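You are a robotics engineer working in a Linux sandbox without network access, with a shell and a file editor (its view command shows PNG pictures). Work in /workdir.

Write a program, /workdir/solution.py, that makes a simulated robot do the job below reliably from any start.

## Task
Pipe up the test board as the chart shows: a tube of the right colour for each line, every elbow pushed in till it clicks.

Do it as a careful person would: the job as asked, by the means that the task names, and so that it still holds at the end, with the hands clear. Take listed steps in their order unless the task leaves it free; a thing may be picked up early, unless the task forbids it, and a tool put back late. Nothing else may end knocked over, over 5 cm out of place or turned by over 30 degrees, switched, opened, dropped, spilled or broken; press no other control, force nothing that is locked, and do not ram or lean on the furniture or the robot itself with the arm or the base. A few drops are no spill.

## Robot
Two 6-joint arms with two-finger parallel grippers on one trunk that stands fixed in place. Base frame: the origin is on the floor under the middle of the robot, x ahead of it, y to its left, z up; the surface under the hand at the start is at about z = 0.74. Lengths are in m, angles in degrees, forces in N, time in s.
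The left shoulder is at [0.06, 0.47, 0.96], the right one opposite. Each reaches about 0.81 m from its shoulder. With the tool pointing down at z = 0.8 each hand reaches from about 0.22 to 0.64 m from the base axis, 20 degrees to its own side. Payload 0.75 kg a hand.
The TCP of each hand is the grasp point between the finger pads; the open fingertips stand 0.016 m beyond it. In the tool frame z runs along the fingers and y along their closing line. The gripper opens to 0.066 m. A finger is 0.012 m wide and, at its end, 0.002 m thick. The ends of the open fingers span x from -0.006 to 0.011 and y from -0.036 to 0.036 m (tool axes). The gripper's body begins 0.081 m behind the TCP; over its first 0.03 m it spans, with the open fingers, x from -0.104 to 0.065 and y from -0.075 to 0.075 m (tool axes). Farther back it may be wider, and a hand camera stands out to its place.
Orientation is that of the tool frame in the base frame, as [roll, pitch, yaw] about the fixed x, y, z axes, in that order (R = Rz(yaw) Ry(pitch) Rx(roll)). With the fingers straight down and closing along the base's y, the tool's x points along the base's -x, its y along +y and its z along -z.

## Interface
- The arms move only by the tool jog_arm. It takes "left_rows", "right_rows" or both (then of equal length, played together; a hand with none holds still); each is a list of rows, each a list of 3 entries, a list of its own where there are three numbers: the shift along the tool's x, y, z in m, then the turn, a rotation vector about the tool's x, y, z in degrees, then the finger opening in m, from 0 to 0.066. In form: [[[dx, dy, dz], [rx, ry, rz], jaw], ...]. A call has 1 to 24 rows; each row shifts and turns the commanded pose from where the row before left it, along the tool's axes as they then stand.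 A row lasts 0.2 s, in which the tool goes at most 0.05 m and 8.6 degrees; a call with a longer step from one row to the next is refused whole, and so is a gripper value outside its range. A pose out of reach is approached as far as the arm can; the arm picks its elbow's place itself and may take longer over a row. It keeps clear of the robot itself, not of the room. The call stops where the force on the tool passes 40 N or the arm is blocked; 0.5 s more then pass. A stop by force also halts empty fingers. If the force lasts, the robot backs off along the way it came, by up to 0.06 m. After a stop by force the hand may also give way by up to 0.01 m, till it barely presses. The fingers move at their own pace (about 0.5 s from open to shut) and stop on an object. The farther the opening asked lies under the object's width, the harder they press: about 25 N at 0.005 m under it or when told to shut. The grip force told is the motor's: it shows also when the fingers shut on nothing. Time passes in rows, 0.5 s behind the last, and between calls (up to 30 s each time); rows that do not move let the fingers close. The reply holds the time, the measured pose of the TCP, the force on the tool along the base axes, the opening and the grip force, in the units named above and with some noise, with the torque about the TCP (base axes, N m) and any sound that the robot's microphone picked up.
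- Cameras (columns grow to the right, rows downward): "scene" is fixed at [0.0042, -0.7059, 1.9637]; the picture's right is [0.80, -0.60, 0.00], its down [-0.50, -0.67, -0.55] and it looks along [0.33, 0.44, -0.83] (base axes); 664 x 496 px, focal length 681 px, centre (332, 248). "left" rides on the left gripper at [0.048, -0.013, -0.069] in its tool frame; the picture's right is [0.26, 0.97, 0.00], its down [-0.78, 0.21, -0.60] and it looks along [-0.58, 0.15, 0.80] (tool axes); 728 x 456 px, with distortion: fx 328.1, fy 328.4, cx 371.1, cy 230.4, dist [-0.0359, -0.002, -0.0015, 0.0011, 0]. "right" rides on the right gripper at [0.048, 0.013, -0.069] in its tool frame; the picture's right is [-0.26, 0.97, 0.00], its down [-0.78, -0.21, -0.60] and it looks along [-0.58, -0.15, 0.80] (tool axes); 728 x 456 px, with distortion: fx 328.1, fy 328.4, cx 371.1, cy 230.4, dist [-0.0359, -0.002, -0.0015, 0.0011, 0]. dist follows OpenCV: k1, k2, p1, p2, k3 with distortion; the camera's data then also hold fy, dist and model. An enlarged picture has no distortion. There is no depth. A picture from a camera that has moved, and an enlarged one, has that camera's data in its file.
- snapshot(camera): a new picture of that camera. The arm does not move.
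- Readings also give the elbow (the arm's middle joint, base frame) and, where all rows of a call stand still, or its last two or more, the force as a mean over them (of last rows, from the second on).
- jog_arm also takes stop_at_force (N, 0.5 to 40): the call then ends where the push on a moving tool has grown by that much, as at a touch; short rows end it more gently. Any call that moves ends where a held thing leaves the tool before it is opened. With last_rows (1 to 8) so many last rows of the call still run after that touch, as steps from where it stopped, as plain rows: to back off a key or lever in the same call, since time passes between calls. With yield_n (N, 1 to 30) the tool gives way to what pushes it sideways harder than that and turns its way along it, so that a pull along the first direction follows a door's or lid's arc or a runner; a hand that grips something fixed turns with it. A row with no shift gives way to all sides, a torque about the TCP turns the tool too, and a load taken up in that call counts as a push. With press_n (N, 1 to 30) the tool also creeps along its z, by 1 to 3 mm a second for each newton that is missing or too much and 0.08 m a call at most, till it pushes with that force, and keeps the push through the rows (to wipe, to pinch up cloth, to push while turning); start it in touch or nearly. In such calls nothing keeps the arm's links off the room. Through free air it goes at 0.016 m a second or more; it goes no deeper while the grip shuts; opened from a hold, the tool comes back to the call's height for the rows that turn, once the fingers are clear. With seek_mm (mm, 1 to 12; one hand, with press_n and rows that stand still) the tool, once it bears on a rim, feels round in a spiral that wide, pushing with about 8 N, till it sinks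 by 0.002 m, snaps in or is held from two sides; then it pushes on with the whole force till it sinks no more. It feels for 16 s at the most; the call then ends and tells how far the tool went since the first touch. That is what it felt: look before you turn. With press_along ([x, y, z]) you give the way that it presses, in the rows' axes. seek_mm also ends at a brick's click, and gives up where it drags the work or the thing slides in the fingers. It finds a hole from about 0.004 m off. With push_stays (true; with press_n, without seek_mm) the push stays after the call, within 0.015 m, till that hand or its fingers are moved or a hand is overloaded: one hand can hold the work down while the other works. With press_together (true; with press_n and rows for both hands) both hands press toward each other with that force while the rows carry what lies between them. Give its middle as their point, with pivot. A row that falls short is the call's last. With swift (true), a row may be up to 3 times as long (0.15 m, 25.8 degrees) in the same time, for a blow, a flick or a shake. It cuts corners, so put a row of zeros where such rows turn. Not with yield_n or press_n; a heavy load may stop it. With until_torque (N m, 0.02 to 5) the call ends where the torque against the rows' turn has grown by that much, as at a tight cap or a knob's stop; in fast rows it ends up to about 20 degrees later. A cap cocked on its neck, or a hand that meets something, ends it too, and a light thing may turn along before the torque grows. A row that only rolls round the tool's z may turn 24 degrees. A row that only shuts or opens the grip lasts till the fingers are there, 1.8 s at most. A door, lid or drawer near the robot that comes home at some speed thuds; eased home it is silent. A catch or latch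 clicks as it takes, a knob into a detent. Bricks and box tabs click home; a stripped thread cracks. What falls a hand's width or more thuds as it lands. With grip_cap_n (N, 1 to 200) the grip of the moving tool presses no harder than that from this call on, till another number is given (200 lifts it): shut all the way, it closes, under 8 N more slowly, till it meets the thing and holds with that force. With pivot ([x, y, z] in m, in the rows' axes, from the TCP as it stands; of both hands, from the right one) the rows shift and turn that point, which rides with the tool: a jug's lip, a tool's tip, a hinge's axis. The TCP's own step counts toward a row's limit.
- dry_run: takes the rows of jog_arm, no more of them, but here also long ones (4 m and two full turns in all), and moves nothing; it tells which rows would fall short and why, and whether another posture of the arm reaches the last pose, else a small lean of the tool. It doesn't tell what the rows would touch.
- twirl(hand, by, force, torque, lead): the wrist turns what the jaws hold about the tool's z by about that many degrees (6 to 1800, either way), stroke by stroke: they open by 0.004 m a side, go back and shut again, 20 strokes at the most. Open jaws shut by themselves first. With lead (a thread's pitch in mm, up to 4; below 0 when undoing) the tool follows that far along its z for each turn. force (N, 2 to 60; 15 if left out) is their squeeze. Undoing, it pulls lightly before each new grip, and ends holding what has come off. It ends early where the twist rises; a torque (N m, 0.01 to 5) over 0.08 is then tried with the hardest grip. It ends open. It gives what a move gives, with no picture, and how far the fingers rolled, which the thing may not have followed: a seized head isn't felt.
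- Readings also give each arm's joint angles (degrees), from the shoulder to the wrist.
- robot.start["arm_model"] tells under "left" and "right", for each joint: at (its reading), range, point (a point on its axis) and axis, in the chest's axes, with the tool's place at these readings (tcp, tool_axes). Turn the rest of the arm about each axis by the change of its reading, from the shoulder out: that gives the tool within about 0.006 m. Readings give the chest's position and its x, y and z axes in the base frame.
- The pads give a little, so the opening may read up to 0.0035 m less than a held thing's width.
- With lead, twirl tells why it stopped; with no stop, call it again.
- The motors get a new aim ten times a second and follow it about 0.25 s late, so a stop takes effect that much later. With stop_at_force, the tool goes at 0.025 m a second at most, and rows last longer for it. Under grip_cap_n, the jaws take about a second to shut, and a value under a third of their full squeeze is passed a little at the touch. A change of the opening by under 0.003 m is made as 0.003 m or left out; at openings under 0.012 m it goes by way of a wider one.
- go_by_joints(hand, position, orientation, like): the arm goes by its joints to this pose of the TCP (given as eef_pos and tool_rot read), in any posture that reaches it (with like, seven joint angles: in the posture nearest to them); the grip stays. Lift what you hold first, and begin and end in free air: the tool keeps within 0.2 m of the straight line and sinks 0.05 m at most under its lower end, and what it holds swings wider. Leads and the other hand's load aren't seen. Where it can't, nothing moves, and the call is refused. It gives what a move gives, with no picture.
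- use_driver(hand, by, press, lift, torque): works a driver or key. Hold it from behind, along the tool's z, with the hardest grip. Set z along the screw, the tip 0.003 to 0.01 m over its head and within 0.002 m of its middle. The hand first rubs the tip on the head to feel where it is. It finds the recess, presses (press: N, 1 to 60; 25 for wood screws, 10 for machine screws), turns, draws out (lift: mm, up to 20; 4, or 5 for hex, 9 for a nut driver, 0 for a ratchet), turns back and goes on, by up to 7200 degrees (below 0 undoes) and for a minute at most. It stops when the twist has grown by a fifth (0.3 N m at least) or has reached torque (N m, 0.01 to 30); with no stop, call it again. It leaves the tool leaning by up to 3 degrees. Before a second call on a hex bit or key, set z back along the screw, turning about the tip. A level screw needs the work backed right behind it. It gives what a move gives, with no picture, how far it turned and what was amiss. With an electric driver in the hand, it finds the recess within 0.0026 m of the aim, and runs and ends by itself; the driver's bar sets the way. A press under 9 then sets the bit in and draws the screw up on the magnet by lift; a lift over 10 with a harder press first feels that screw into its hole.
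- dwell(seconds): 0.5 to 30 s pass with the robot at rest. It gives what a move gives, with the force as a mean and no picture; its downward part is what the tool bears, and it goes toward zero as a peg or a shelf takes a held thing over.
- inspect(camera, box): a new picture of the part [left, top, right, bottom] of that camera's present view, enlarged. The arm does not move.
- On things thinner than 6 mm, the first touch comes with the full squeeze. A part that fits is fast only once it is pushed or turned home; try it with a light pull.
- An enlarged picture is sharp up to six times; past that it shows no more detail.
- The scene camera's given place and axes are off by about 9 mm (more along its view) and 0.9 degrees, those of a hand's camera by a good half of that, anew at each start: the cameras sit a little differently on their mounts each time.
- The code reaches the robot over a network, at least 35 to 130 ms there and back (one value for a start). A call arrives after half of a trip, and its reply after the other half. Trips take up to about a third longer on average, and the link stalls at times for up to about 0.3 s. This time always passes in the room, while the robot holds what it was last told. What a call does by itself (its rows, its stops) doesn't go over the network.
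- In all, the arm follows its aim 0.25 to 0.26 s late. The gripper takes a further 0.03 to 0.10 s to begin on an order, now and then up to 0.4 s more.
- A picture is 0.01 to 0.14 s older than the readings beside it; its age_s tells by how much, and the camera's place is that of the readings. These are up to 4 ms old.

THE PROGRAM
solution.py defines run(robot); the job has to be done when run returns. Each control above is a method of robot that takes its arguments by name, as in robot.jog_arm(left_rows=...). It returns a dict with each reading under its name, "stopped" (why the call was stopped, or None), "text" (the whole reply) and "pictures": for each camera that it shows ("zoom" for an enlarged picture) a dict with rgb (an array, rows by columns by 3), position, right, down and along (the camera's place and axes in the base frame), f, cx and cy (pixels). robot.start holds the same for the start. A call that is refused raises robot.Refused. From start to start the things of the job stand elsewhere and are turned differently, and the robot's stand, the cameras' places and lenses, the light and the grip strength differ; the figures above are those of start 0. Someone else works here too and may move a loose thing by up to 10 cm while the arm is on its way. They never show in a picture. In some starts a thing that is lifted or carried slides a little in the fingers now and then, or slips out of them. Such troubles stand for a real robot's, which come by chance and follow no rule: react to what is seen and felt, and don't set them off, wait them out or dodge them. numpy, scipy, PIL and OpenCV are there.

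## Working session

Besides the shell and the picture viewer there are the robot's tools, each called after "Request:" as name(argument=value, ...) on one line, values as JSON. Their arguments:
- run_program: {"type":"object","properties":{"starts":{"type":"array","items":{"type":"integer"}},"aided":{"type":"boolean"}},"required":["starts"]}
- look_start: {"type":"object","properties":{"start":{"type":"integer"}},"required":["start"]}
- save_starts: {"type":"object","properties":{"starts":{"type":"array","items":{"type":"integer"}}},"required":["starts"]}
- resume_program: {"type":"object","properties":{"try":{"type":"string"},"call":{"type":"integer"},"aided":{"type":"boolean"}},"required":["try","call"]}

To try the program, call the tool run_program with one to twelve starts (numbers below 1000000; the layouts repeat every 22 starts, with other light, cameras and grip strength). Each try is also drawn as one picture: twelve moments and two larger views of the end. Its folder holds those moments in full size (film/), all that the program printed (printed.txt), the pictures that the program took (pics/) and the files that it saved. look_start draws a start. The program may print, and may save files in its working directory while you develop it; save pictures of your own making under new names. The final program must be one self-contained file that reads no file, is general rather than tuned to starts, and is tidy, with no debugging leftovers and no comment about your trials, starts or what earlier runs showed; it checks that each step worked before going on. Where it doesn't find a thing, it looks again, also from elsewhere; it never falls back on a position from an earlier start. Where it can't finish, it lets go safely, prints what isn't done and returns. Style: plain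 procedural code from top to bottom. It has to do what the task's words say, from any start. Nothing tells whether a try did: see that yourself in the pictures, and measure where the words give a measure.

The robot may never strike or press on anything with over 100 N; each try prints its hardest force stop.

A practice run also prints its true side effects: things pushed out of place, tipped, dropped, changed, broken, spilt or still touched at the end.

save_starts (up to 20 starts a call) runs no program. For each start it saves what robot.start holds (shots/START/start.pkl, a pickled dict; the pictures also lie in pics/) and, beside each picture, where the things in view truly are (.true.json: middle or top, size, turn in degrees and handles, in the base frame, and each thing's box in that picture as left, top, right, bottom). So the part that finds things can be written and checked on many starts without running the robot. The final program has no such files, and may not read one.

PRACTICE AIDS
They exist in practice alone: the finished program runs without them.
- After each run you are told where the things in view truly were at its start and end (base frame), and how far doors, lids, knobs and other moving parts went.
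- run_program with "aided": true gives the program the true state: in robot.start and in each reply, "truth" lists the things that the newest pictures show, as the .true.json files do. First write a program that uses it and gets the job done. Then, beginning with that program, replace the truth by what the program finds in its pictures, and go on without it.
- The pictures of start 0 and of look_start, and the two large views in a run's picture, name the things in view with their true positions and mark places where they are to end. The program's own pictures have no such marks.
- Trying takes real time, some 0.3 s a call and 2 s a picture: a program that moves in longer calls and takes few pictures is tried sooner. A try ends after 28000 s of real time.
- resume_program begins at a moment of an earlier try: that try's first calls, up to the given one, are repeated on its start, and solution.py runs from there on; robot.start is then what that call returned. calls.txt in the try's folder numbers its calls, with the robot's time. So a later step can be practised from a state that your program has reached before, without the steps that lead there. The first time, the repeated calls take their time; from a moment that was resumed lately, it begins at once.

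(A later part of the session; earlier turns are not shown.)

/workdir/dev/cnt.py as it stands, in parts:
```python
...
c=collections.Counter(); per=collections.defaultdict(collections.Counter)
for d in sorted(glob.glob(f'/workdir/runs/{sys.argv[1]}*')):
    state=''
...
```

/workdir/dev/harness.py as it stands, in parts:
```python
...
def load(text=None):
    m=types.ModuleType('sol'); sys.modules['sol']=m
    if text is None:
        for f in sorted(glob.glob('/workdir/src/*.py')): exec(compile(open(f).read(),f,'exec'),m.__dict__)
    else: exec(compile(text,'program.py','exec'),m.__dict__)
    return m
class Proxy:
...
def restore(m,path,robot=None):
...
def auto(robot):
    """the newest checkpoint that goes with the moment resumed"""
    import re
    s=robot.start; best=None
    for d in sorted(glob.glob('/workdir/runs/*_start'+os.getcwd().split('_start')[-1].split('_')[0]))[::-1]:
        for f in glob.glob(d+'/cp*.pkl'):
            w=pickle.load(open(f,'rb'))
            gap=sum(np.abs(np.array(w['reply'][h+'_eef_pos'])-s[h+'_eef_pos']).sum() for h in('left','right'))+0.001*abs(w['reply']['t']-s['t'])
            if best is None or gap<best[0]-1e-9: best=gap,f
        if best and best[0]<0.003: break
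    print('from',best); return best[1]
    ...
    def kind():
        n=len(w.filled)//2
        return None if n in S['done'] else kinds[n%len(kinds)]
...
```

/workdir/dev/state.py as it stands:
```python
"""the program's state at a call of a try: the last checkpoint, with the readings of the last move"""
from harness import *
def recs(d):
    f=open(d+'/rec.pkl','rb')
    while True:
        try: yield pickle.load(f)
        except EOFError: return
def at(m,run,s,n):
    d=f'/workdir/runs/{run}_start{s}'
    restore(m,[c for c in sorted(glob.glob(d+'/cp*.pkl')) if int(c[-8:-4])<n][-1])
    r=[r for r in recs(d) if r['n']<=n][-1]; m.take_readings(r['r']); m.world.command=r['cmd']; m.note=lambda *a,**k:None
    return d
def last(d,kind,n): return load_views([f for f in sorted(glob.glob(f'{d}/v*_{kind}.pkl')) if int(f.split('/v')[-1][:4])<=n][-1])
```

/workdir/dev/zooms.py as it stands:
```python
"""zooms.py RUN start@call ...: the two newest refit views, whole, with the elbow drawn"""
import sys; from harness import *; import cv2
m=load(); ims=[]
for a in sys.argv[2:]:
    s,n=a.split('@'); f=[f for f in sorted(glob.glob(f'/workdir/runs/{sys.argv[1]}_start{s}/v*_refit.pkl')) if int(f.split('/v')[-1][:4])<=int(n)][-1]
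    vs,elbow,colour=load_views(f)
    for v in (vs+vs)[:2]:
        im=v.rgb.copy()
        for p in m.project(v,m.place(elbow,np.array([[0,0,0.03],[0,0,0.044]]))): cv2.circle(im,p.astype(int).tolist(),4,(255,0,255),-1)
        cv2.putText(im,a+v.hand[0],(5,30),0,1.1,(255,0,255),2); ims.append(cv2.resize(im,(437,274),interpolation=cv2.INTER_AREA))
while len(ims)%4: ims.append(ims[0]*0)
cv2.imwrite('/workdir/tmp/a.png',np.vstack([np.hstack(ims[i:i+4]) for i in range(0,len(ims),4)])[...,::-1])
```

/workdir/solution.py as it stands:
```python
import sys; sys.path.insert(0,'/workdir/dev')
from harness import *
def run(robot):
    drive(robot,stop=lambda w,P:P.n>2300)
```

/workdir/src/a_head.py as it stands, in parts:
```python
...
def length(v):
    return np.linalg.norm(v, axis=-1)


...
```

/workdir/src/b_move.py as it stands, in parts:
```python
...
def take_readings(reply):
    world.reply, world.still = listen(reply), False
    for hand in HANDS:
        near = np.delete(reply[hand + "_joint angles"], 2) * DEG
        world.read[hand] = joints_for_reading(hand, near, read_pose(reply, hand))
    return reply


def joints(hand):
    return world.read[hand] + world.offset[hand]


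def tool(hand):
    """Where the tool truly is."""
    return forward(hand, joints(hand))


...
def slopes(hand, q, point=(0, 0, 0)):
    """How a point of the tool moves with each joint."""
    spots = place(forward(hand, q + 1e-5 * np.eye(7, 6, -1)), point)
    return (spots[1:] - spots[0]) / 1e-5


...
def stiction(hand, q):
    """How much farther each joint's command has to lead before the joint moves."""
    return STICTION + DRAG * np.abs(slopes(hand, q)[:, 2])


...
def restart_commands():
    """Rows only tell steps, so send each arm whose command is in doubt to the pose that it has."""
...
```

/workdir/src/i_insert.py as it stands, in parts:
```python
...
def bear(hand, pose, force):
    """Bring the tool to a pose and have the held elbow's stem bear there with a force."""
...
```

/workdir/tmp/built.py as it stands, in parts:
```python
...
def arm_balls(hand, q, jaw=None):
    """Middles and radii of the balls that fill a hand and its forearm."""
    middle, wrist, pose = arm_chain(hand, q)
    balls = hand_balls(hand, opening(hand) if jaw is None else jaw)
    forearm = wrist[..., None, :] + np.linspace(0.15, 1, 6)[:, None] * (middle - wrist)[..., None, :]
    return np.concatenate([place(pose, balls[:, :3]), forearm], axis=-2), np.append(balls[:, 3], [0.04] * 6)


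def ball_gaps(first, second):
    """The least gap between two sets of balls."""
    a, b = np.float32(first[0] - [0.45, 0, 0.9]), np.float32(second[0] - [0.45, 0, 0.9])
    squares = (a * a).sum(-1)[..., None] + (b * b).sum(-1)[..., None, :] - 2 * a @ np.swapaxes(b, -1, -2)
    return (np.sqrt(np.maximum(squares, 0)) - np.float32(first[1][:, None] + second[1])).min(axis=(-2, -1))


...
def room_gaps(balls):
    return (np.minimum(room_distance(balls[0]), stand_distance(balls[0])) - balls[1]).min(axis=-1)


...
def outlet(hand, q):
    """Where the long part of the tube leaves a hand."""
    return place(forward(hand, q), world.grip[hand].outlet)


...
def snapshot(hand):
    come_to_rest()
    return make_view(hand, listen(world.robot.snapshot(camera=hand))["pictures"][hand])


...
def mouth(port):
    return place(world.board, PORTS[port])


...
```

View /workdir/tmp/a.png

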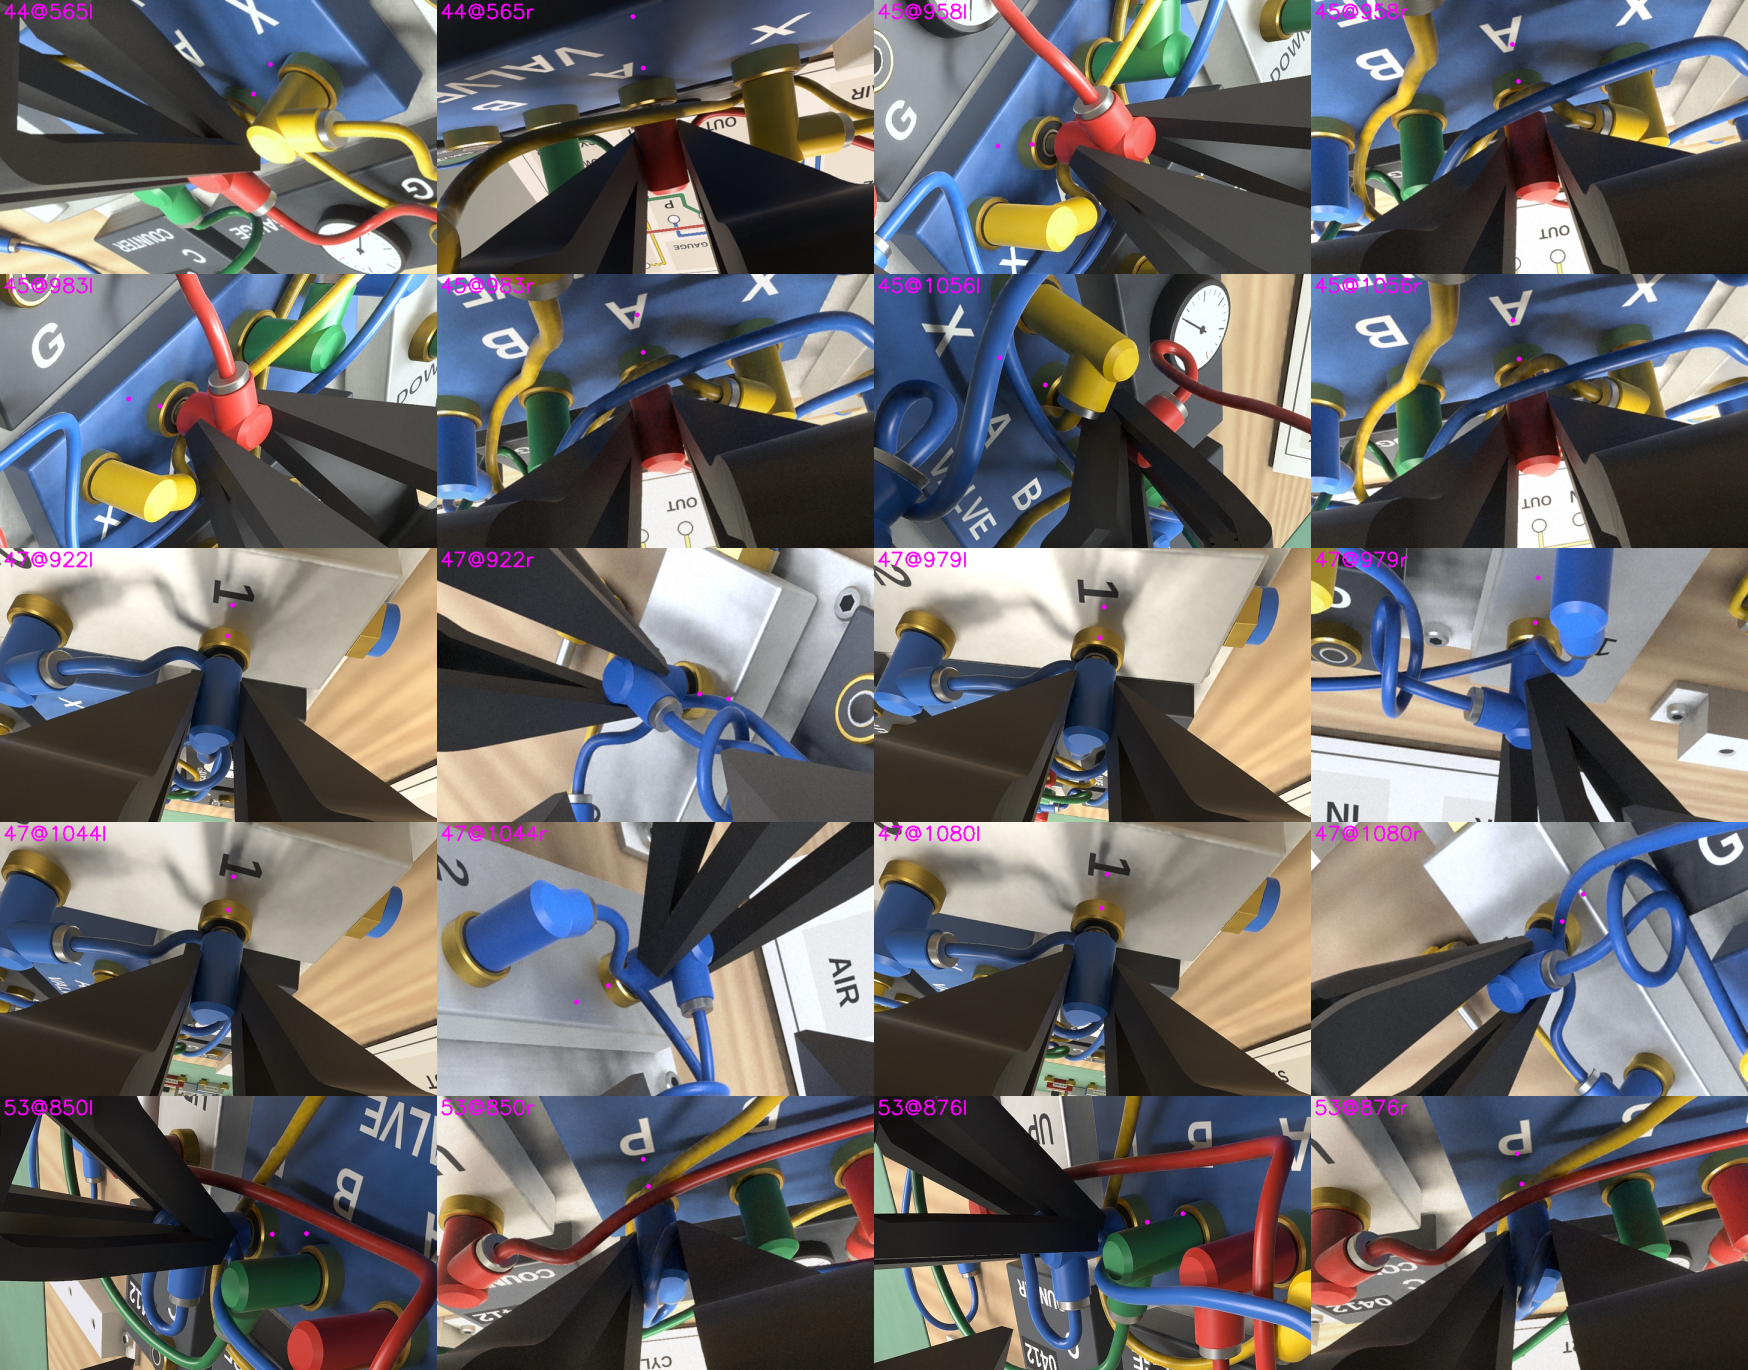

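```bash
cd /workdir && for s in 44 45 47 53; do echo $s $(grep -E 'hover' runs/038_start$s/log.txt | awk -F'[][ ]' '{printf "%s ",$2}'); done; grep -E 'hover|brushed' runs/038_start47/log.txt | awk -F'[][ ]' '$2>895&&$2<1110'
```

```text
44 238 271 425 457 553 629 661 788 819 985 1020 1154 1186 1320 1353
45 212 247 377 413 546 579 798 833 944 972 1044 1076 1111 1266 1300 1523 1559
47 207 242 378 410 564 598 694 726 875 911 938 967 1031 1069 1101 1241 1271 1408 1440
53 244 281 437 469 614 652 798 834 865 989 1313 1489 1524 1686 1719 1847 1879
[911 1557s] hover [ 0.1324 -1.2904  5.3883]
[913 1564s] brushed [0.6823 1.0135 4.1298]
[938 1601s] hover [ 0.6811 -0.3138  3.287 ]
[940 1610s] brushed [-0.8026 -0.2566  4.9794]
[967 1655s] hover [-0.6127  0.4224  2.7223]
[969 1663s] brushed [0.5072 1.9308 2.7121]
[1031 1756s] hover [0.1128 0.299  4.7739]
[1033 1764s] brushed [-0.1508  1.0386  5.3007]
[1069 1823s] hover [-0.902   1.5824  1.9551]
[1071 1831s] brushed [-0.018   0.5279  3.9891]
[1101 1881s] hover [ 0.6723 -0.3349  4.9197]
[1103 1890s] brushed [-0.3978  0.6139  3.921 ]
```

```bash
cd /workdir && dev/py dev/zooms.py 038 44@555 45@946 45@973 45@1079 47@912 47@940 47@1031 47@1101 53@837 53@866
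```

```text
(no output)
```

View /workdir/tmp/a.png

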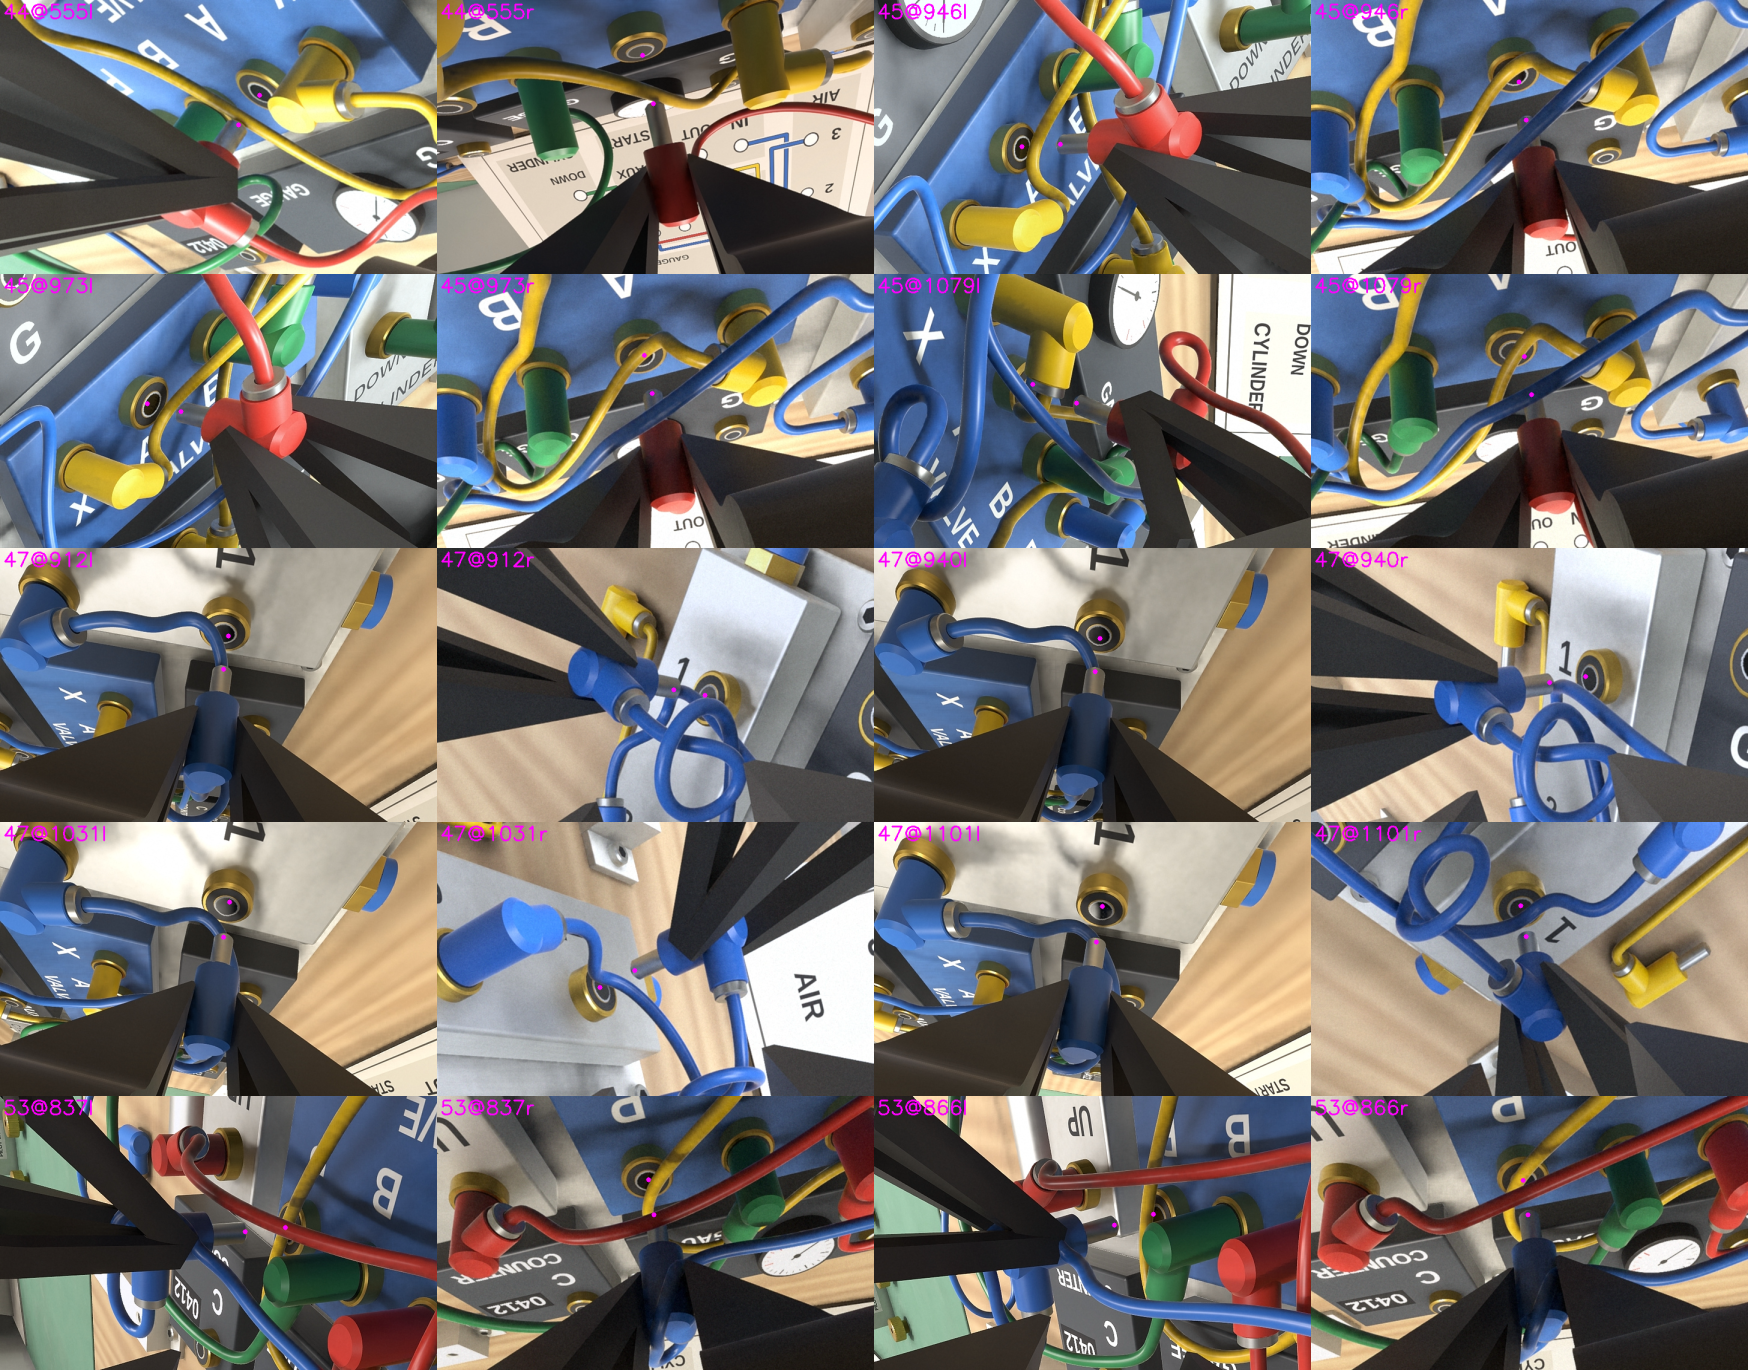

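```bash
cd /workdir && grep -c "'pop" runs/0[23]*/log.txt | grep -v ':0'; grep -E 'snap|== step' runs/038_start55/log.txt | head -9; cat dev/multi.sh; cat dev/rec.py; grep -n -B1 -A1 "'pop" runs/03[3-7]*/log.txt | cut -c1-190 | head -40
```

```text
runs/030_start2/log.txt:1
runs/035_start11/log.txt:1
runs/035_start110/log.txt:3
runs/035_start111/log.txt:1
runs/035_start112/log.txt:1
runs/035_start14/log.txt:3
runs/038_start53/log.txt:2
[80 156s] == step {'left': None, 'right': None}  0
[155 309s] == step {'left': 'tube', 'right': None}  0
[193 373s] == step {'left': None, 'right': 'stem'}  0
[210 398s] == step {'left': 'body', 'right': None}  0
[245 452s] == step {'left': 'body', 'right': 'stem'}  0
[262 484s]    reply: {'heard': 'snap'}
[265 489s] == step {'left': None, 'right': 'stem'} anchor 1
[279 511s] == step {'left': 'body', 'right': None} anchor 1
[295 536s]    reply: {'heard': 'snap'}
#!/bin/bash
# multi.sh: solution.py that goes on from the checkpoint whose state matches robot.start (see harness.auto)
cat > /workdir/solution.py <<EOT
import sys; sys.path.insert(0,'/workdir/dev')
from harness import *
def run(robot):
    drive(robot,auto(robot),stop=lambda w,P:${1:-False})
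EOT
"""rec.py RUN_start hand from to : commanded and measured tool for each jog"""
import sys; from harness import *
m=load(); d='/workdir/runs/'+sys.argv[1]; restore(m,d+'/end.pkl'); w=m.world; h=sys.argv[2]; f=open(d+'/rec.pkl','rb')
while True:
    try: r=pickle.load(f)
    except EOFError: break
    if int(sys.argv[3])<=r['n']<=int(sys.argv[4]):
        R=r['r']; rows=r['kw'].get(h+'_rows'); C=m.forward(h,r['cmd'][h])
        for row in rows or []: C=C@m.frame(m.Rotation.from_rotvec(np.array(row[1])*m.DEG).as_matrix(),row[0])
        m.take_readings(R); T=m.read_pose(R,h); q,_=m.solve_joints(h,C)
        print(r['n'],len(rows or []),'true',m.tool(h)[:3,3],'cmd-read mm',((C[:3,3]-T[:3,3])*1000).round(1),'lead',((q-w.read[h])/m.DEG).round(1),'q',(w.read[h]/m.DEG).round(0),'F',R[h+'_ft_force'],'op',R[h+'_opening'],'STOP' if R['stopped'] else '')
runs/035_start11/log.txt-275-[752 1243s] == step {'left': 'tube', 'right': None} anchor 3
runs/035_start11/log.txt:276:[753 1245s]    reply: {'stopped': 'stopped in row 6 (left hand): the force on the tool passed its limit at 40 N (the readings are from after the stop); the comma
runs/035_start11/log.txt-277-[753 1245s] SETBACK stopped in row 6 (left hand): the force on the tool passed its limit at 40 N (the readings are from after the stop); the commanded pose is no
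--
runs/035_start110/log.txt-362-[1117 1870s] swing 0.0008
runs/035_start110/log.txt:363:[1122 1878s]    reply: {'heard': 'pop'}
runs/035_start110/log.txt-364-[1126 1881s] hanging 0 0.2346 [0.477  0.0627 0.8594] stem [-0.291  -0.9447  0.1514] arm [ 0.5685 -0.0434  0.8216]
--
runs/035_start110/log.txt-390-[1202 2011s] == step {'left': None, 'right': 'tube'} anchor 7
runs/035_start110/log.txt:391:[1203 2014s]    reply: {'heard': 'pop'}
runs/035_start110/log.txt-392-[1208 2018s] swing 0.0013
--
runs/035_start110/log.txt-423-[1392 2403s] down [-0.0029 -0.0042 -0.0025] False 5.2947
runs/035_start110/log.txt:424:[1395 2409s]    reply: {'stopped': 'stopped in row 8 (right hand): the force on the tool passed its limit at 40 N (the readings are from after the stop); the co
runs/035_start110/log.txt-425-[1398 2414s] SETBACK stopped in row 8 (right hand): the force on the tool passed its limit at 40 N (the readings are from after the stop); the commanded pose is
--
runs/035_start111/log.txt-298-[929 1508s] arranged 5280 42 1.2562 taker z [ 0.2167 -0.9663 -0.1388] holder z [-0.066   0.9937 -0.0906]
runs/035_start111/log.txt:299:[931 1516s]    reply: {'heard': 'pop'}
runs/035_start111/log.txt-300-[933 1516s] refit 0.4629 shift [-1.7382 -0.0209  0.2041] turn [-0.1616 -1.193   7.7423]
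--
runs/035_start112/log.txt-228-[828 1426s] opening 0.0115
runs/035_start112/log.txt:229:[829 1428s]    reply: {'heard': 'pop'}
runs/035_start112/log.txt-230-[832 1433s] == step {'left': None, 'right': None}  3
--
runs/035_start14/log.txt-1537-[3097 4772s] down [-0.0036 -0.0062 -0.0025] False 3.892
runs/035_start14/log.txt:1538:[3100 4777s]    reply: {'stopped': 'stopped in row 7 (left hand): the force on the tool passed its limit at 40 N (the readings are from after the stop); the com
runs/035_start14/log.txt-1539-[3103 4783s] SETBACK stopped in row 7 (left hand): the force on the tool passed its limit at 40 N (the readings are from after the stop); the commanded pose is 
--
runs/035_start14/log.txt-1545-[3149 4877s] == step {'left': 'tube', 'right': None} anchor 11
runs/035_start14/log.txt:1546:[3152 4888s]    reply: {'heard': 'pop'}
runs/035_start14/log.txt-1547-[3156 4888s] swing 0.0091
--
runs/035_start14/log.txt-1734-[3728 5879s] hanging 0 0.5825 [ 0.3492 -0.02    0.8672] stem [ 0.2275 -0.2041  0.9521] arm [ 0.9735  0.0691 -0.2178]
runs/035_start14/log.txt:1735:[3729 5885s]    reply: {'heard': 'pop'}
runs/035_start14/log.txt-1736-[3732 5888s] hanging 0 0.4841 [ 0.3493 -0.021   0.8675] stem [ 0.2413 -0.0861  0.9666] arm [ 0.9701  0.05   -0.2377]
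```

```bash
cd /workdir && cat > solution.py <<'E'
import sys; sys.path.insert(0,'/workdir/dev')
from state import *
def run(robot):
    m=load(); note=m.note; at(m,'038',55,262); m.note=note; w=m.world; w.robot=Proxy(robot,262); m.take_readings(robot.start)
    r=[r for r in recs('/workdir/runs/038_start55') if r['n']==263][0]
    r0=[r for r in recs('/workdir/runs/038_start55') if r['n']==262][0]
    w.command=dict(r0['cmd']); 
    h='left'; port='OUT'
    # command after call 262
    w.command=dict(w.read); w.adrift=set(m.HANDS); 
    m.restart_commands()
    def truth():
        t=robot.snapshot(camera=h)['truth']
        return [np.round(x['middle'],4).tolist() for x in t if 'yellow elbow' in x.get('name','') and np.linalg.norm((np.array(x['middle'])-m.mouth(port))[:2])<0.02]
    print(str(robot.snapshot(camera=h)['truth'])[:400])
    base=m.tool(h)
    for f in (0,8,0,12,0,16,0,20,0,24,0,28,0,32,0):
        m.bear(h,m.tool(h),f*m.UP); print(f,'dz',round((m.tool(h)-base)[2,3]*1000,1),w.reply[h+'_ft_force'],w.reply.get('heard'),truth())
        if 'pop' in w.heard: break
E
```

```text
(no output)
```

Request:
resume_program(try="038_start55", call=263, aided=true)

```text
start 55: the program crashed; ended at 490 s after 5 calls; force stops 0; side effects: tb yellow3 a is still touched; tb yellow3 b is still touched; picture: runs/039_start55/film.png
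truly, at the start (base frame, m): blue air tube middle [0.37, 0.262, 0.767]; blue elbow middle [0.262, 0.219, 0.747], turned -153.0 degrees; blue elbow middle [0.487, 0.246, 0.747], turned -46.0 degrees; blue air tube middle [0.515, -0.298, 0.757]; blue elbow middle [0.39, -0.312, 0.746], turned -131.0 degrees; blue elbow middle [0.636, -0.29, 0.756], turned -95.0 degrees; blue air tube middle [0.432, 0.287, 0.747]; blue elbow middle [0.383, 0.263, 0.747], turned -86.0 degrees; blue elbow middle [0.503, 0.344, 0.746], turned -70.0 degrees; yellow air tube middle [0.387, 0.136, 0.743]; yellow elbow middle [0.291, 0.081, 0.748], turned 139.0 degrees; yellow elbow middle [0.504, 0.138, 0.75], turned 145.0 degrees; yellow air tube middle [0.419, -0.433, 0.742]; yellow elbow middle [0.324, -0.428, 0.746], turned 145.0 degrees; yellow elbow middle [0.519, -0.41, 0.746], turned -127.0 degrees; red air tube middle [0.439, 0.222, 0.76]
truly, at the end (base frame, m): blue air tube middle [0.37, 0.262, 0.767]; blue elbow middle [0.262, 0.219, 0.747], turned -153.0 degrees; blue elbow middle [0.487, 0.246, 0.747], turned -46.0 degrees; blue air tube middle [0.515, -0.298, 0.757]; blue elbow middle [0.39, -0.312, 0.746], turned -131.0 degrees; blue elbow middle [0.636, -0.29, 0.756], turned -95.0 degrees; blue air tube middle [0.432, 0.287, 0.747]; blue elbow middle [0.383, 0.263, 0.747], turned -86.0 degrees; blue elbow middle [0.503, 0.344, 0.746], turned -70.0 degrees; yellow air tube middle [0.449, -0.064, 0.809]; yellow elbow middle [0.379, -0.023, 0.778], turned -121.0 degrees; yellow elbow middle [0.436, -0.126, 0.839], turned -79.0 degrees; yellow air tube middle [0.419, -0.433, 0.742]; yellow elbow middle [0.324, -0.428, 0.746], turned 145.0 degrees; yellow elbow middle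 [0.519, -0.41, 0.746], turned -127.0 degrees; red air tube middle [0.439, 0.222, 0.76]
[{'name': 'blue air tube', 'centre': [0.37, 0.262, 0.767], 'corners': [[0.268, 0.235, 0.749], [0.268, 0.235, 0.749], [0.47, 0.247, 0.748], [0.456, 0.26, 0.75]], 'top_z': 0.782}, {'name': 'blue elbow', 'centre': [0.262, 0.219, 0.747], 'size': [0.013, 0.026, 0.037], 'yaw': -153.0, 'tilt': 90, 'foot_top_z': [0.739, 0.756]}, {'name': 'blue elbow', 'centre': [0.487, 0.246, 0.747], 'size': [0.013, 0.026
Traceback (most recent call last):
  File "solution.py", line 18, in run
    m.bear(h,m.tool(h),f*m.UP); print(f,'dz',round((m.tool(h)-base)[2,3]*1000,1),w.reply[h+'_ft_force'],w.reply.get('heard'),truth())
                                                                                                                             ~~~~~^^
  File "solution.py", line 14, in truth
    return [np.round(x['middle'],4).tolist() for x in t if 'yellow elbow' in x.get('name','') and np.linalg.norm((np.array(x['middle'])-m.mouth(port))[:2])<0.02]
                                                                                                                           ~^^^^^^^^^^
KeyError: 'middle'
```

```bash
cd /workdir && python3 - <<'E'
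s=open('solution.py').read()
s=s.replace("np.round(x['middle'],4).tolist()","(x['centre'],x['tilt'],x['foot_top_z'])").replace("x['middle']","x['centre']").replace("    print(str(robot.snapshot(camera=h)['truth'])[:400])\n","")
open('solution.py','w').write(s)
E
```

```text
(no output)
```

Request:
resume_program(try="038_start55", call=263, aided=true)

```text
start 55: the program ran to its end; ended at 511 s after 18 calls; force stops 0; side effects: tb yellow3 a is still touched; tb yellow3 b is still touched; picture: runs/040_start55/film.png
truly, at the start (base frame, m): blue air tube middle [0.37, 0.262, 0.767]; blue elbow middle [0.262, 0.219, 0.747], turned -153.0 degrees; blue elbow middle [0.487, 0.246, 0.747], turned -46.0 degrees; blue air tube middle [0.515, -0.298, 0.757]; blue elbow middle [0.39, -0.312, 0.746], turned -131.0 degrees; blue elbow middle [0.636, -0.29, 0.756], turned -95.0 degrees; blue air tube middle [0.432, 0.287, 0.747]; blue elbow middle [0.383, 0.263, 0.747], turned -86.0 degrees; blue elbow middle [0.503, 0.344, 0.746], turned -70.0 degrees; yellow air tube middle [0.387, 0.136, 0.743]; yellow elbow middle [0.291, 0.081, 0.748], turned 139.0 degrees; yellow elbow middle [0.504, 0.138, 0.75], turned 145.0 degrees; yellow air tube middle [0.419, -0.433, 0.742]; yellow elbow middle [0.324, -0.428, 0.746], turned 145.0 degrees; yellow elbow middle [0.519, -0.41, 0.746], turned -127.0 degrees; red air tube middle [0.439, 0.222, 0.76]
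truly, at the end (base frame, m): blue air tube middle [0.37, 0.262, 0.767]; blue elbow middle [0.262, 0.219, 0.747], turned -153.0 degrees; blue elbow middle [0.487, 0.246, 0.747], turned -46.0 degrees; blue air tube middle [0.515, -0.298, 0.757]; blue elbow middle [0.39, -0.312, 0.746], turned -131.0 degrees; blue elbow middle [0.636, -0.29, 0.756], turned -95.0 degrees; blue air tube middle [0.432, 0.287, 0.747]; blue elbow middle [0.383, 0.263, 0.747], turned -86.0 degrees; blue elbow middle [0.503, 0.344, 0.746], turned -70.0 degrees; yellow air tube middle [0.452, -0.07, 0.819]; yellow elbow middle [0.386, -0.037, 0.816], turned -123.0 degrees; yellow elbow middle [0.436, -0.126, 0.84], turned -79.0 degrees; yellow air tube middle [0.419, -0.433, 0.742]; yellow elbow middle [0.324, -0.428, 0.746], turned 145.0 degrees; yellow elbow middle [0.519, -0.41, 0.746], turned -127.0 degrees; red air tube middle [0.439, 0.222, 0.76]
0 dz 0.0 [-1.1, 5.1, -3.0] None [([0.379, -0.023, 0.778], 1, [0.759, 0.796])]
8 dz 0.9 [4.4, -8.6, -16.5] None [([0.379, -0.023, 0.778], 1, [0.76, 0.797])]
0 dz 1.1 [3.0, -5.5, -2.2] None [([0.379, -0.023, 0.779], 1, [0.76, 0.797])]
12 dz 1.9 [2.4, -6.1, -17.9] None [([0.379, -0.023, 0.78], 1, [0.761, 0.798])]
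0 dz 2.4 [-2.8, 5.4, -3.8] None [([0.379, -0.023, 0.78], 0, [0.761, 0.799])]
16 dz 3.2 [1.8, -3.8, -22.1] None [([0.379, -0.023, 0.781], 0, [0.762, 0.799])]
0 dz 3.7 [0.3, 2.0, -1.7] None [([0.379, -0.023, 0.781], 0, [0.763, 0.8])]
20 dz 38.2 [2.1, -3.5, -7.1] pop []
```

```bash
cd /workdir && cat > dev/tension.py <<'E'
"""tension.py RUN [least]: calls at which a holding hand bears a load, judged by its joints' lag"""
import re,sys; from state import *
m=load(); least=float(sys.argv[2]) if len(sys.argv)>2 else 8; allv=[]
def load_on(h,cmd,point):
    w=m.world; q=m.joints(h); lag=cmd-w.read[h]-m.sag(h,q); band=m.stiction(h,q)+0.1*m.DEG; J=m.slopes(h,q,point)/m.STIFFNESS[:,None]; f=np.zeros(3)
    for _ in range(30):
        r=lag+J@f; out=np.abs(r)>band; e=r-np.clip(r,-band,band)
        f=f-np.linalg.solve(J.T@J+1e-7*np.eye(3),J.T@e+1e-7*f)
    return f
for d in sorted(glob.glob(f'/workdir/runs/{sys.argv[1]}*')):
    cps={int(c[-8:-4]):c for c in glob.glob(d+'/cp*.pkl')}; cur=None; out=[]
    pressing={int(x) for x in re.findall(r'\[(\d+) \d+s\] (?:press|pull|down|opening)',open(d+'/log.txt').read())}
    for r in recs(d):
        c=max([k for k in cps if k<r['n']],default=None)
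        if c is None: continue
        if c!=cur: restore(m,cps[c]); cur=c; w=m.world; grip=dict(w.grip)
        if r['r']['stopped'] or r['n'] in pressing: continue
        m.take_readings(r['r'])
        for h in m.HANDS:
            if grip[h] and r['r'][h+'_opening']<0.013:
                f=load_on(h,r['cmd'][h],grip[h].outlet); allv.append(np.linalg.norm(f))
                if allv[-1]>least and (not out or r['n']-out[-1][0]>2 or allv[-1]>out[-1][2]+3): out.append((r['n'],h[0]+':'+''.join(sorted(g.kind[0] for g in grip.values() if g))+'a'*(w.anchor is not None),allv[-1],f))
    print(d[-2:],' '.join(f"{n}{k}{f.round().astype(int).tolist()}".replace(' ','') for n,k,v,f in out))
print(np.percentile(allv,[50,75,90,95,99]))
E
sed -n '/def __getattr__/,/return call/p' dev/harness.py | grep -n cmd | cut -c1-80; T=560 dev/py dev/tension.py 038 8
```

```text
7:                m=sys.modules['sol']; pickle.dump(dict(n=s.n,kw=kw,r={k:v for 
10:                for h in s.trace: s.say('  ',name,h,'pos',np.array(r[h+'_eef_
44 520r:b[-4,-8,-2] 985l:bs[-3,6,7] 1016l:ba[-6,3,6] 1151r:bs[-5,-3,7] 1182r:ba[-5,-4,7]
45 542l:bs[-6,2,6] 579l:ba[0,5,7] 991l:bs[3,-5,-9] 994l:s[3,-4,-8] 1197l:s[-5,7,1] 1200l:s[-5,7,1]
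46 436r:bs[-8,-6,9]
47 344r:b[1,6,-7] 1425l:sa[-5,11,1] 1428l:sa[-4,9,0]
48 576l:sa[-4,7,2] 780l:ba[-3,3,8] 900l:bs[-3,-20,16] 1127r:ba[-5,-5,4]
49 488l:bs[15,12,11] 488r:bs[-19,30,-10] 1365l:t[5,-4,-4] 1482l:sa[-7,12,8] 1485l:sa[-5,9,6]
51 348l:ba[-5,8,7] 955l:b[1,-7,-4] 968l:b[2,-7,-3] 971l:b[2,-8,-3]
52 533l:bs[6,-4,5] 533r:bs[-10,28,-7] 743r:bs[-5,1,8] 885l:bs[-9,9,5]
53 535r:b[-5,-8,-3] 794r:bs[-4,-5,6] 932r:ta[3,-1,-8] 933r:ta[9,1,-15] 1262l:ta[-8,-2,-7] 1293r:sa[6,6,2]
54 587l:bs[-7,9,8] 764l:bs[-25,-15,-5] 973r:bs[-7,5,3] 1071l:ba[-3,7,8]
55 697l:bs[-4,6,3] 704r:bs[-5,-1,9] 1205r:bs[-12,14,-3] 1272l:sa[-2,8,-1]
56 274l:bs[-6,4,8]
[0.3234 1.5437 2.973  3.9679 7.5955]
```

```bash
cd /workdir && cat > tmp/t.py <<'E'
from state import *
m=load(); exec(open('/workdir/dev/tension.py').read().split('def load_on')[1].split('for d in')[0].join(['def load_on','']))
for s,n in [(52,533),(54,764),(55,1205),(49,488),(48,900),(45,1438),(54,974)]:
    d=at(m,'038',s,n); w=m.world; print('==',s,'cp',[c[-8:-4] for c in sorted(glob.glob(d+'/cp*.pkl')) if int(c[-8:-4])<n][-1],{h:g.kind for h,g in w.grip.items()},w.line.ports)
    for r in recs(d):
        if n-3<=r['n']<=n+3:
            m.take_readings(r['r']); o=[m.outlet(h,m.joints(h)) for h in m.HANDS]; oc=[m.outlet(h,r['cmd'][h]+w.offset[h]-m.sag(h,r['cmd'][h])) for h in m.HANDS]
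            print(r['n'],len(r['kw'].get('left_rows',[])),len(r['kw'].get('right_rows',[])),'chord %.3f cmd %.3f'%(m.length(o[0]-o[1]),m.length(oc[0]-oc[1])),'gap %.3f'%m.ball_gaps(*[m.arm_balls(h,m.joints(h)) for h in m.HANDS]),'room',[round(float(m.room_gaps(m.arm_balls(h,m.joints(h)))),3) for h in m.HANDS],*[load_on(h,r['cmd'][h],w.grip[h].outlet).round() for h in m.HANDS],[r['r'][h+'_opening'] for h in m.HANDS],(r['r']['stopped'] or '')[:40])
E
dev/py tmp/t.py
```

```text
== 52 cp 0532 {'left': 'stem', 'right': 'body'} ['2', 'P']
530 1 0 chord 0.094 cmd 0.085 gap 0.056 room [0.102, 0.179] [ 1. -1. -1.] [0. 0. 0.] [0.0278, 0.0115] 
531 1 0 chord 0.093 cmd 0.091 gap 0.056 room [0.102, 0.179] [-0. -1. -0.] [0. 0. 0.] [0.0278, 0.0115] 
532 2 0 chord 0.094 cmd 0.091 gap 0.065 room [0.102, 0.179] [0. 0. 0.] [0. 0. 0.] [0.0043, 0.0115] 
533 24 24 chord 0.144 cmd 0.204 gap 0.181 room [0.107, 0.159] [ 6. -4.  5.] [-10.  28.  -7.] [0.0043, 0.0115] 
534 24 24 chord 0.187 cmd 0.122 gap 0.225 room [0.102, 0.159] [ 51. -38.   3.] [  41. -106.  322.] [0.0, 0.0115] stopped in row 2 (left hand): the held t
== 54 cp 0763 {'left': 'body', 'right': 'stem'} ['DOWN', 'B']
761 0 1 chord 0.208 cmd 0.195 gap 0.086 room [0.114, 0.18] [0. 0. 0.] [ 0.  0. -0.] [0.0115, 0.0275] 
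762 0 1 chord 0.207 cmd 0.194 gap 0.086 room [0.114, 0.181] [0. 0. 0.] [ 0.  1. -2.] [0.0115, 0.0275] 
763 0 2 chord 0.206 cmd 0.194 gap 0.085 room [0.114, 0.181] [0. 0. 0.] [0. 0. 0.] [0.0115, 0.0042] 
764 24 24 chord 0.126 cmd 0.184 gap 0.087 room [0.127, 0.126] [-25. -15.  -5.] [2. 0. 6.] [0.0115, 0.0045] 
765 5 5 chord 0.196 cmd 0.205 gap 0.098 room [0.137, 0.122] [ 1. 10.  3.] [11. -2.  1.] [0.0, 0.0042] stopped in row 4 (left hand): the held t
== 55 cp 1204 {'left': 'stem', 'right': 'body'} ['3', 'G']
1203 3 0 chord 0.182 cmd 0.170 gap 0.072 room [0.146, 0.112] [-1.  0. -2.] [0. 0. 0.] [0.0282, 0.0118] 
1204 2 0 chord 0.182 cmd 0.170 gap 0.072 room [0.146, 0.112] [-1. -0. -2.] [0. 0. 0.] [0.0045, 0.0118] 
1205 24 24 chord 0.110 cmd 0.142 gap 0.085 room [0.177, 0.182] [ 1. -2. -4.] [-12.  14.  -3.] [0.0045, 0.0118] 
1206 4 4 chord 0.202 cmd 0.205 gap 0.142 room [0.163, 0.161] [ 0. -0.  0.] [-0.  0. -2.] [0.0045, 0.0] stopped in row 4 (right hand): the held 
== 49 cp 0487 {'left': 'stem', 'right': 'body'} ['2', 'P']
486 4 0 chord 0.092 cmd 0.078 gap 0.127 room [0.078, 0.169] [-0.  2. -2.] [0. 0. 0.] [0.0276, 0.0116] 
487 2 0 chord 0.090 cmd 0.078 gap 0.133 room [0.08, 0.169] [-0.  2. -2.] [0. 0. 0.] [0.0046, 0.0116] 
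488 12 12 chord 0.124 cmd 0.200 gap 0.152 room [0.129, 0.164] [15. 12. 11.] [-19.  30. -10.] [0.0046, 0.0116] 
489 24 24 chord 0.097 cmd 0.099 gap 0.092 room [0.059, 0.111] [-1. -1. -0.] [-1. -3.  0.] [0.0046, 0.0114] 
490 7 7 chord 0.096 cmd 0.122 gap 0.097 room [0.031, 0.068] [-3. -8. -1.] [ 4. -3.  3.] [0.0046, 0.0114] 
== 48 cp 0899 {'left': 'stem', 'right': 'body'} ['A', 'UP']
898 3 0 chord 0.107 cmd 0.096 gap 0.110 room [0.083, 0.163] [0. 0. 0.] [0. 0. 0.] [0.0281, 0.0115] 
899 2 0 chord 0.105 cmd 0.096 gap 0.110 room [0.084, 0.163] [ 0. -1.  0.] [0. 0. 0.] [0.0045, 0.0115] 
900 11 11 chord 0.137 cmd 0.193 gap 0.154 room [0.036, 0.179] [ -3. -20.  16.] [ -7.  17. -17.] [0.005, 0.0115] 
901 24 24 chord 0.175 cmd 0.174 gap 0.038 room [0.124, 0.164] [ 0.  1. -0.] [0. 0. 0.] [0.0045, 0.0113] 
902 10 10 chord 0.134 cmd 0.136 gap 0.066 room [0.054, 0.061] [ 0. -2. -1.] [0. 0. 0.] [0.0045, 0.0113] 
== 45 cp 1436 {'left': 'body', 'right': 'stem'} ['3', 'G']
1435 0 4 chord 0.201 cmd 0.206 gap 0.052 room [0.169, 0.161] [-2.  3.  1.] [0. 0. 0.] [0.0116, 0.028] 
1436 0 2 chord 0.201 cmd 0.206 gap 0.052 room [0.169, 0.161] [-2.  3.  1.] [0. 0. 0.] [0.0116, 0.005] 
1437 24 24 chord 0.104 cmd 0.101 gap 0.107 room [0.155, 0.134] [-0.  1. -0.] [0. 0. 0.] [0.0116, 0.005] 
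1438 8 8 chord 0.191 cmd 0.201 gap 0.154 room [0.104, 0.173] [-1.  0.  0.] [ 1.  1. -2.] [0.0, 0.005] stopped in row 8 (left hand): the held t
1441 2 0 chord 0.191 cmd 0.191 gap 0.154 room [0.104, 0.173] [0. 0. 0.] [0. 0. 0.] [0.014, 0.005] 
== 54 cp 0972 {'left': 'body', 'right': 'stem'} ['IN', '1']
971 0 3 chord 0.147 cmd 0.146 gap 0.019 room [0.15, 0.112] [0. 0. 1.] [-3. -5.  2.] [0.0115, 0.0278] 
972 0 2 chord 0.147 cmd 0.146 gap 0.019 room [0.15, 0.113] [0. 0. 0.] [-2. -4.  1.] [0.0115, 0.0045] 
973 24 24 chord 0.149 cmd 0.166 gap 0.048 room [0.171, 0.124] [-2. -2. -5.] [-7.  5.  3.] [0.0115, 0.0045] 
974 10 10 chord 0.188 cmd 0.202 gap 0.148 room [0.175, 0.099] [ -2.  26. -11.] [  5. -13.  -6.] [0.0, 0.0045] stopped in row 8 (left hand): the held t
977 2 0 chord 0.189 cmd 0.188 gap 0.148 room [0.175, 0.099] [0. 0. 0.] [0. 0. 0.] [0.0141, 0.0045] 
```

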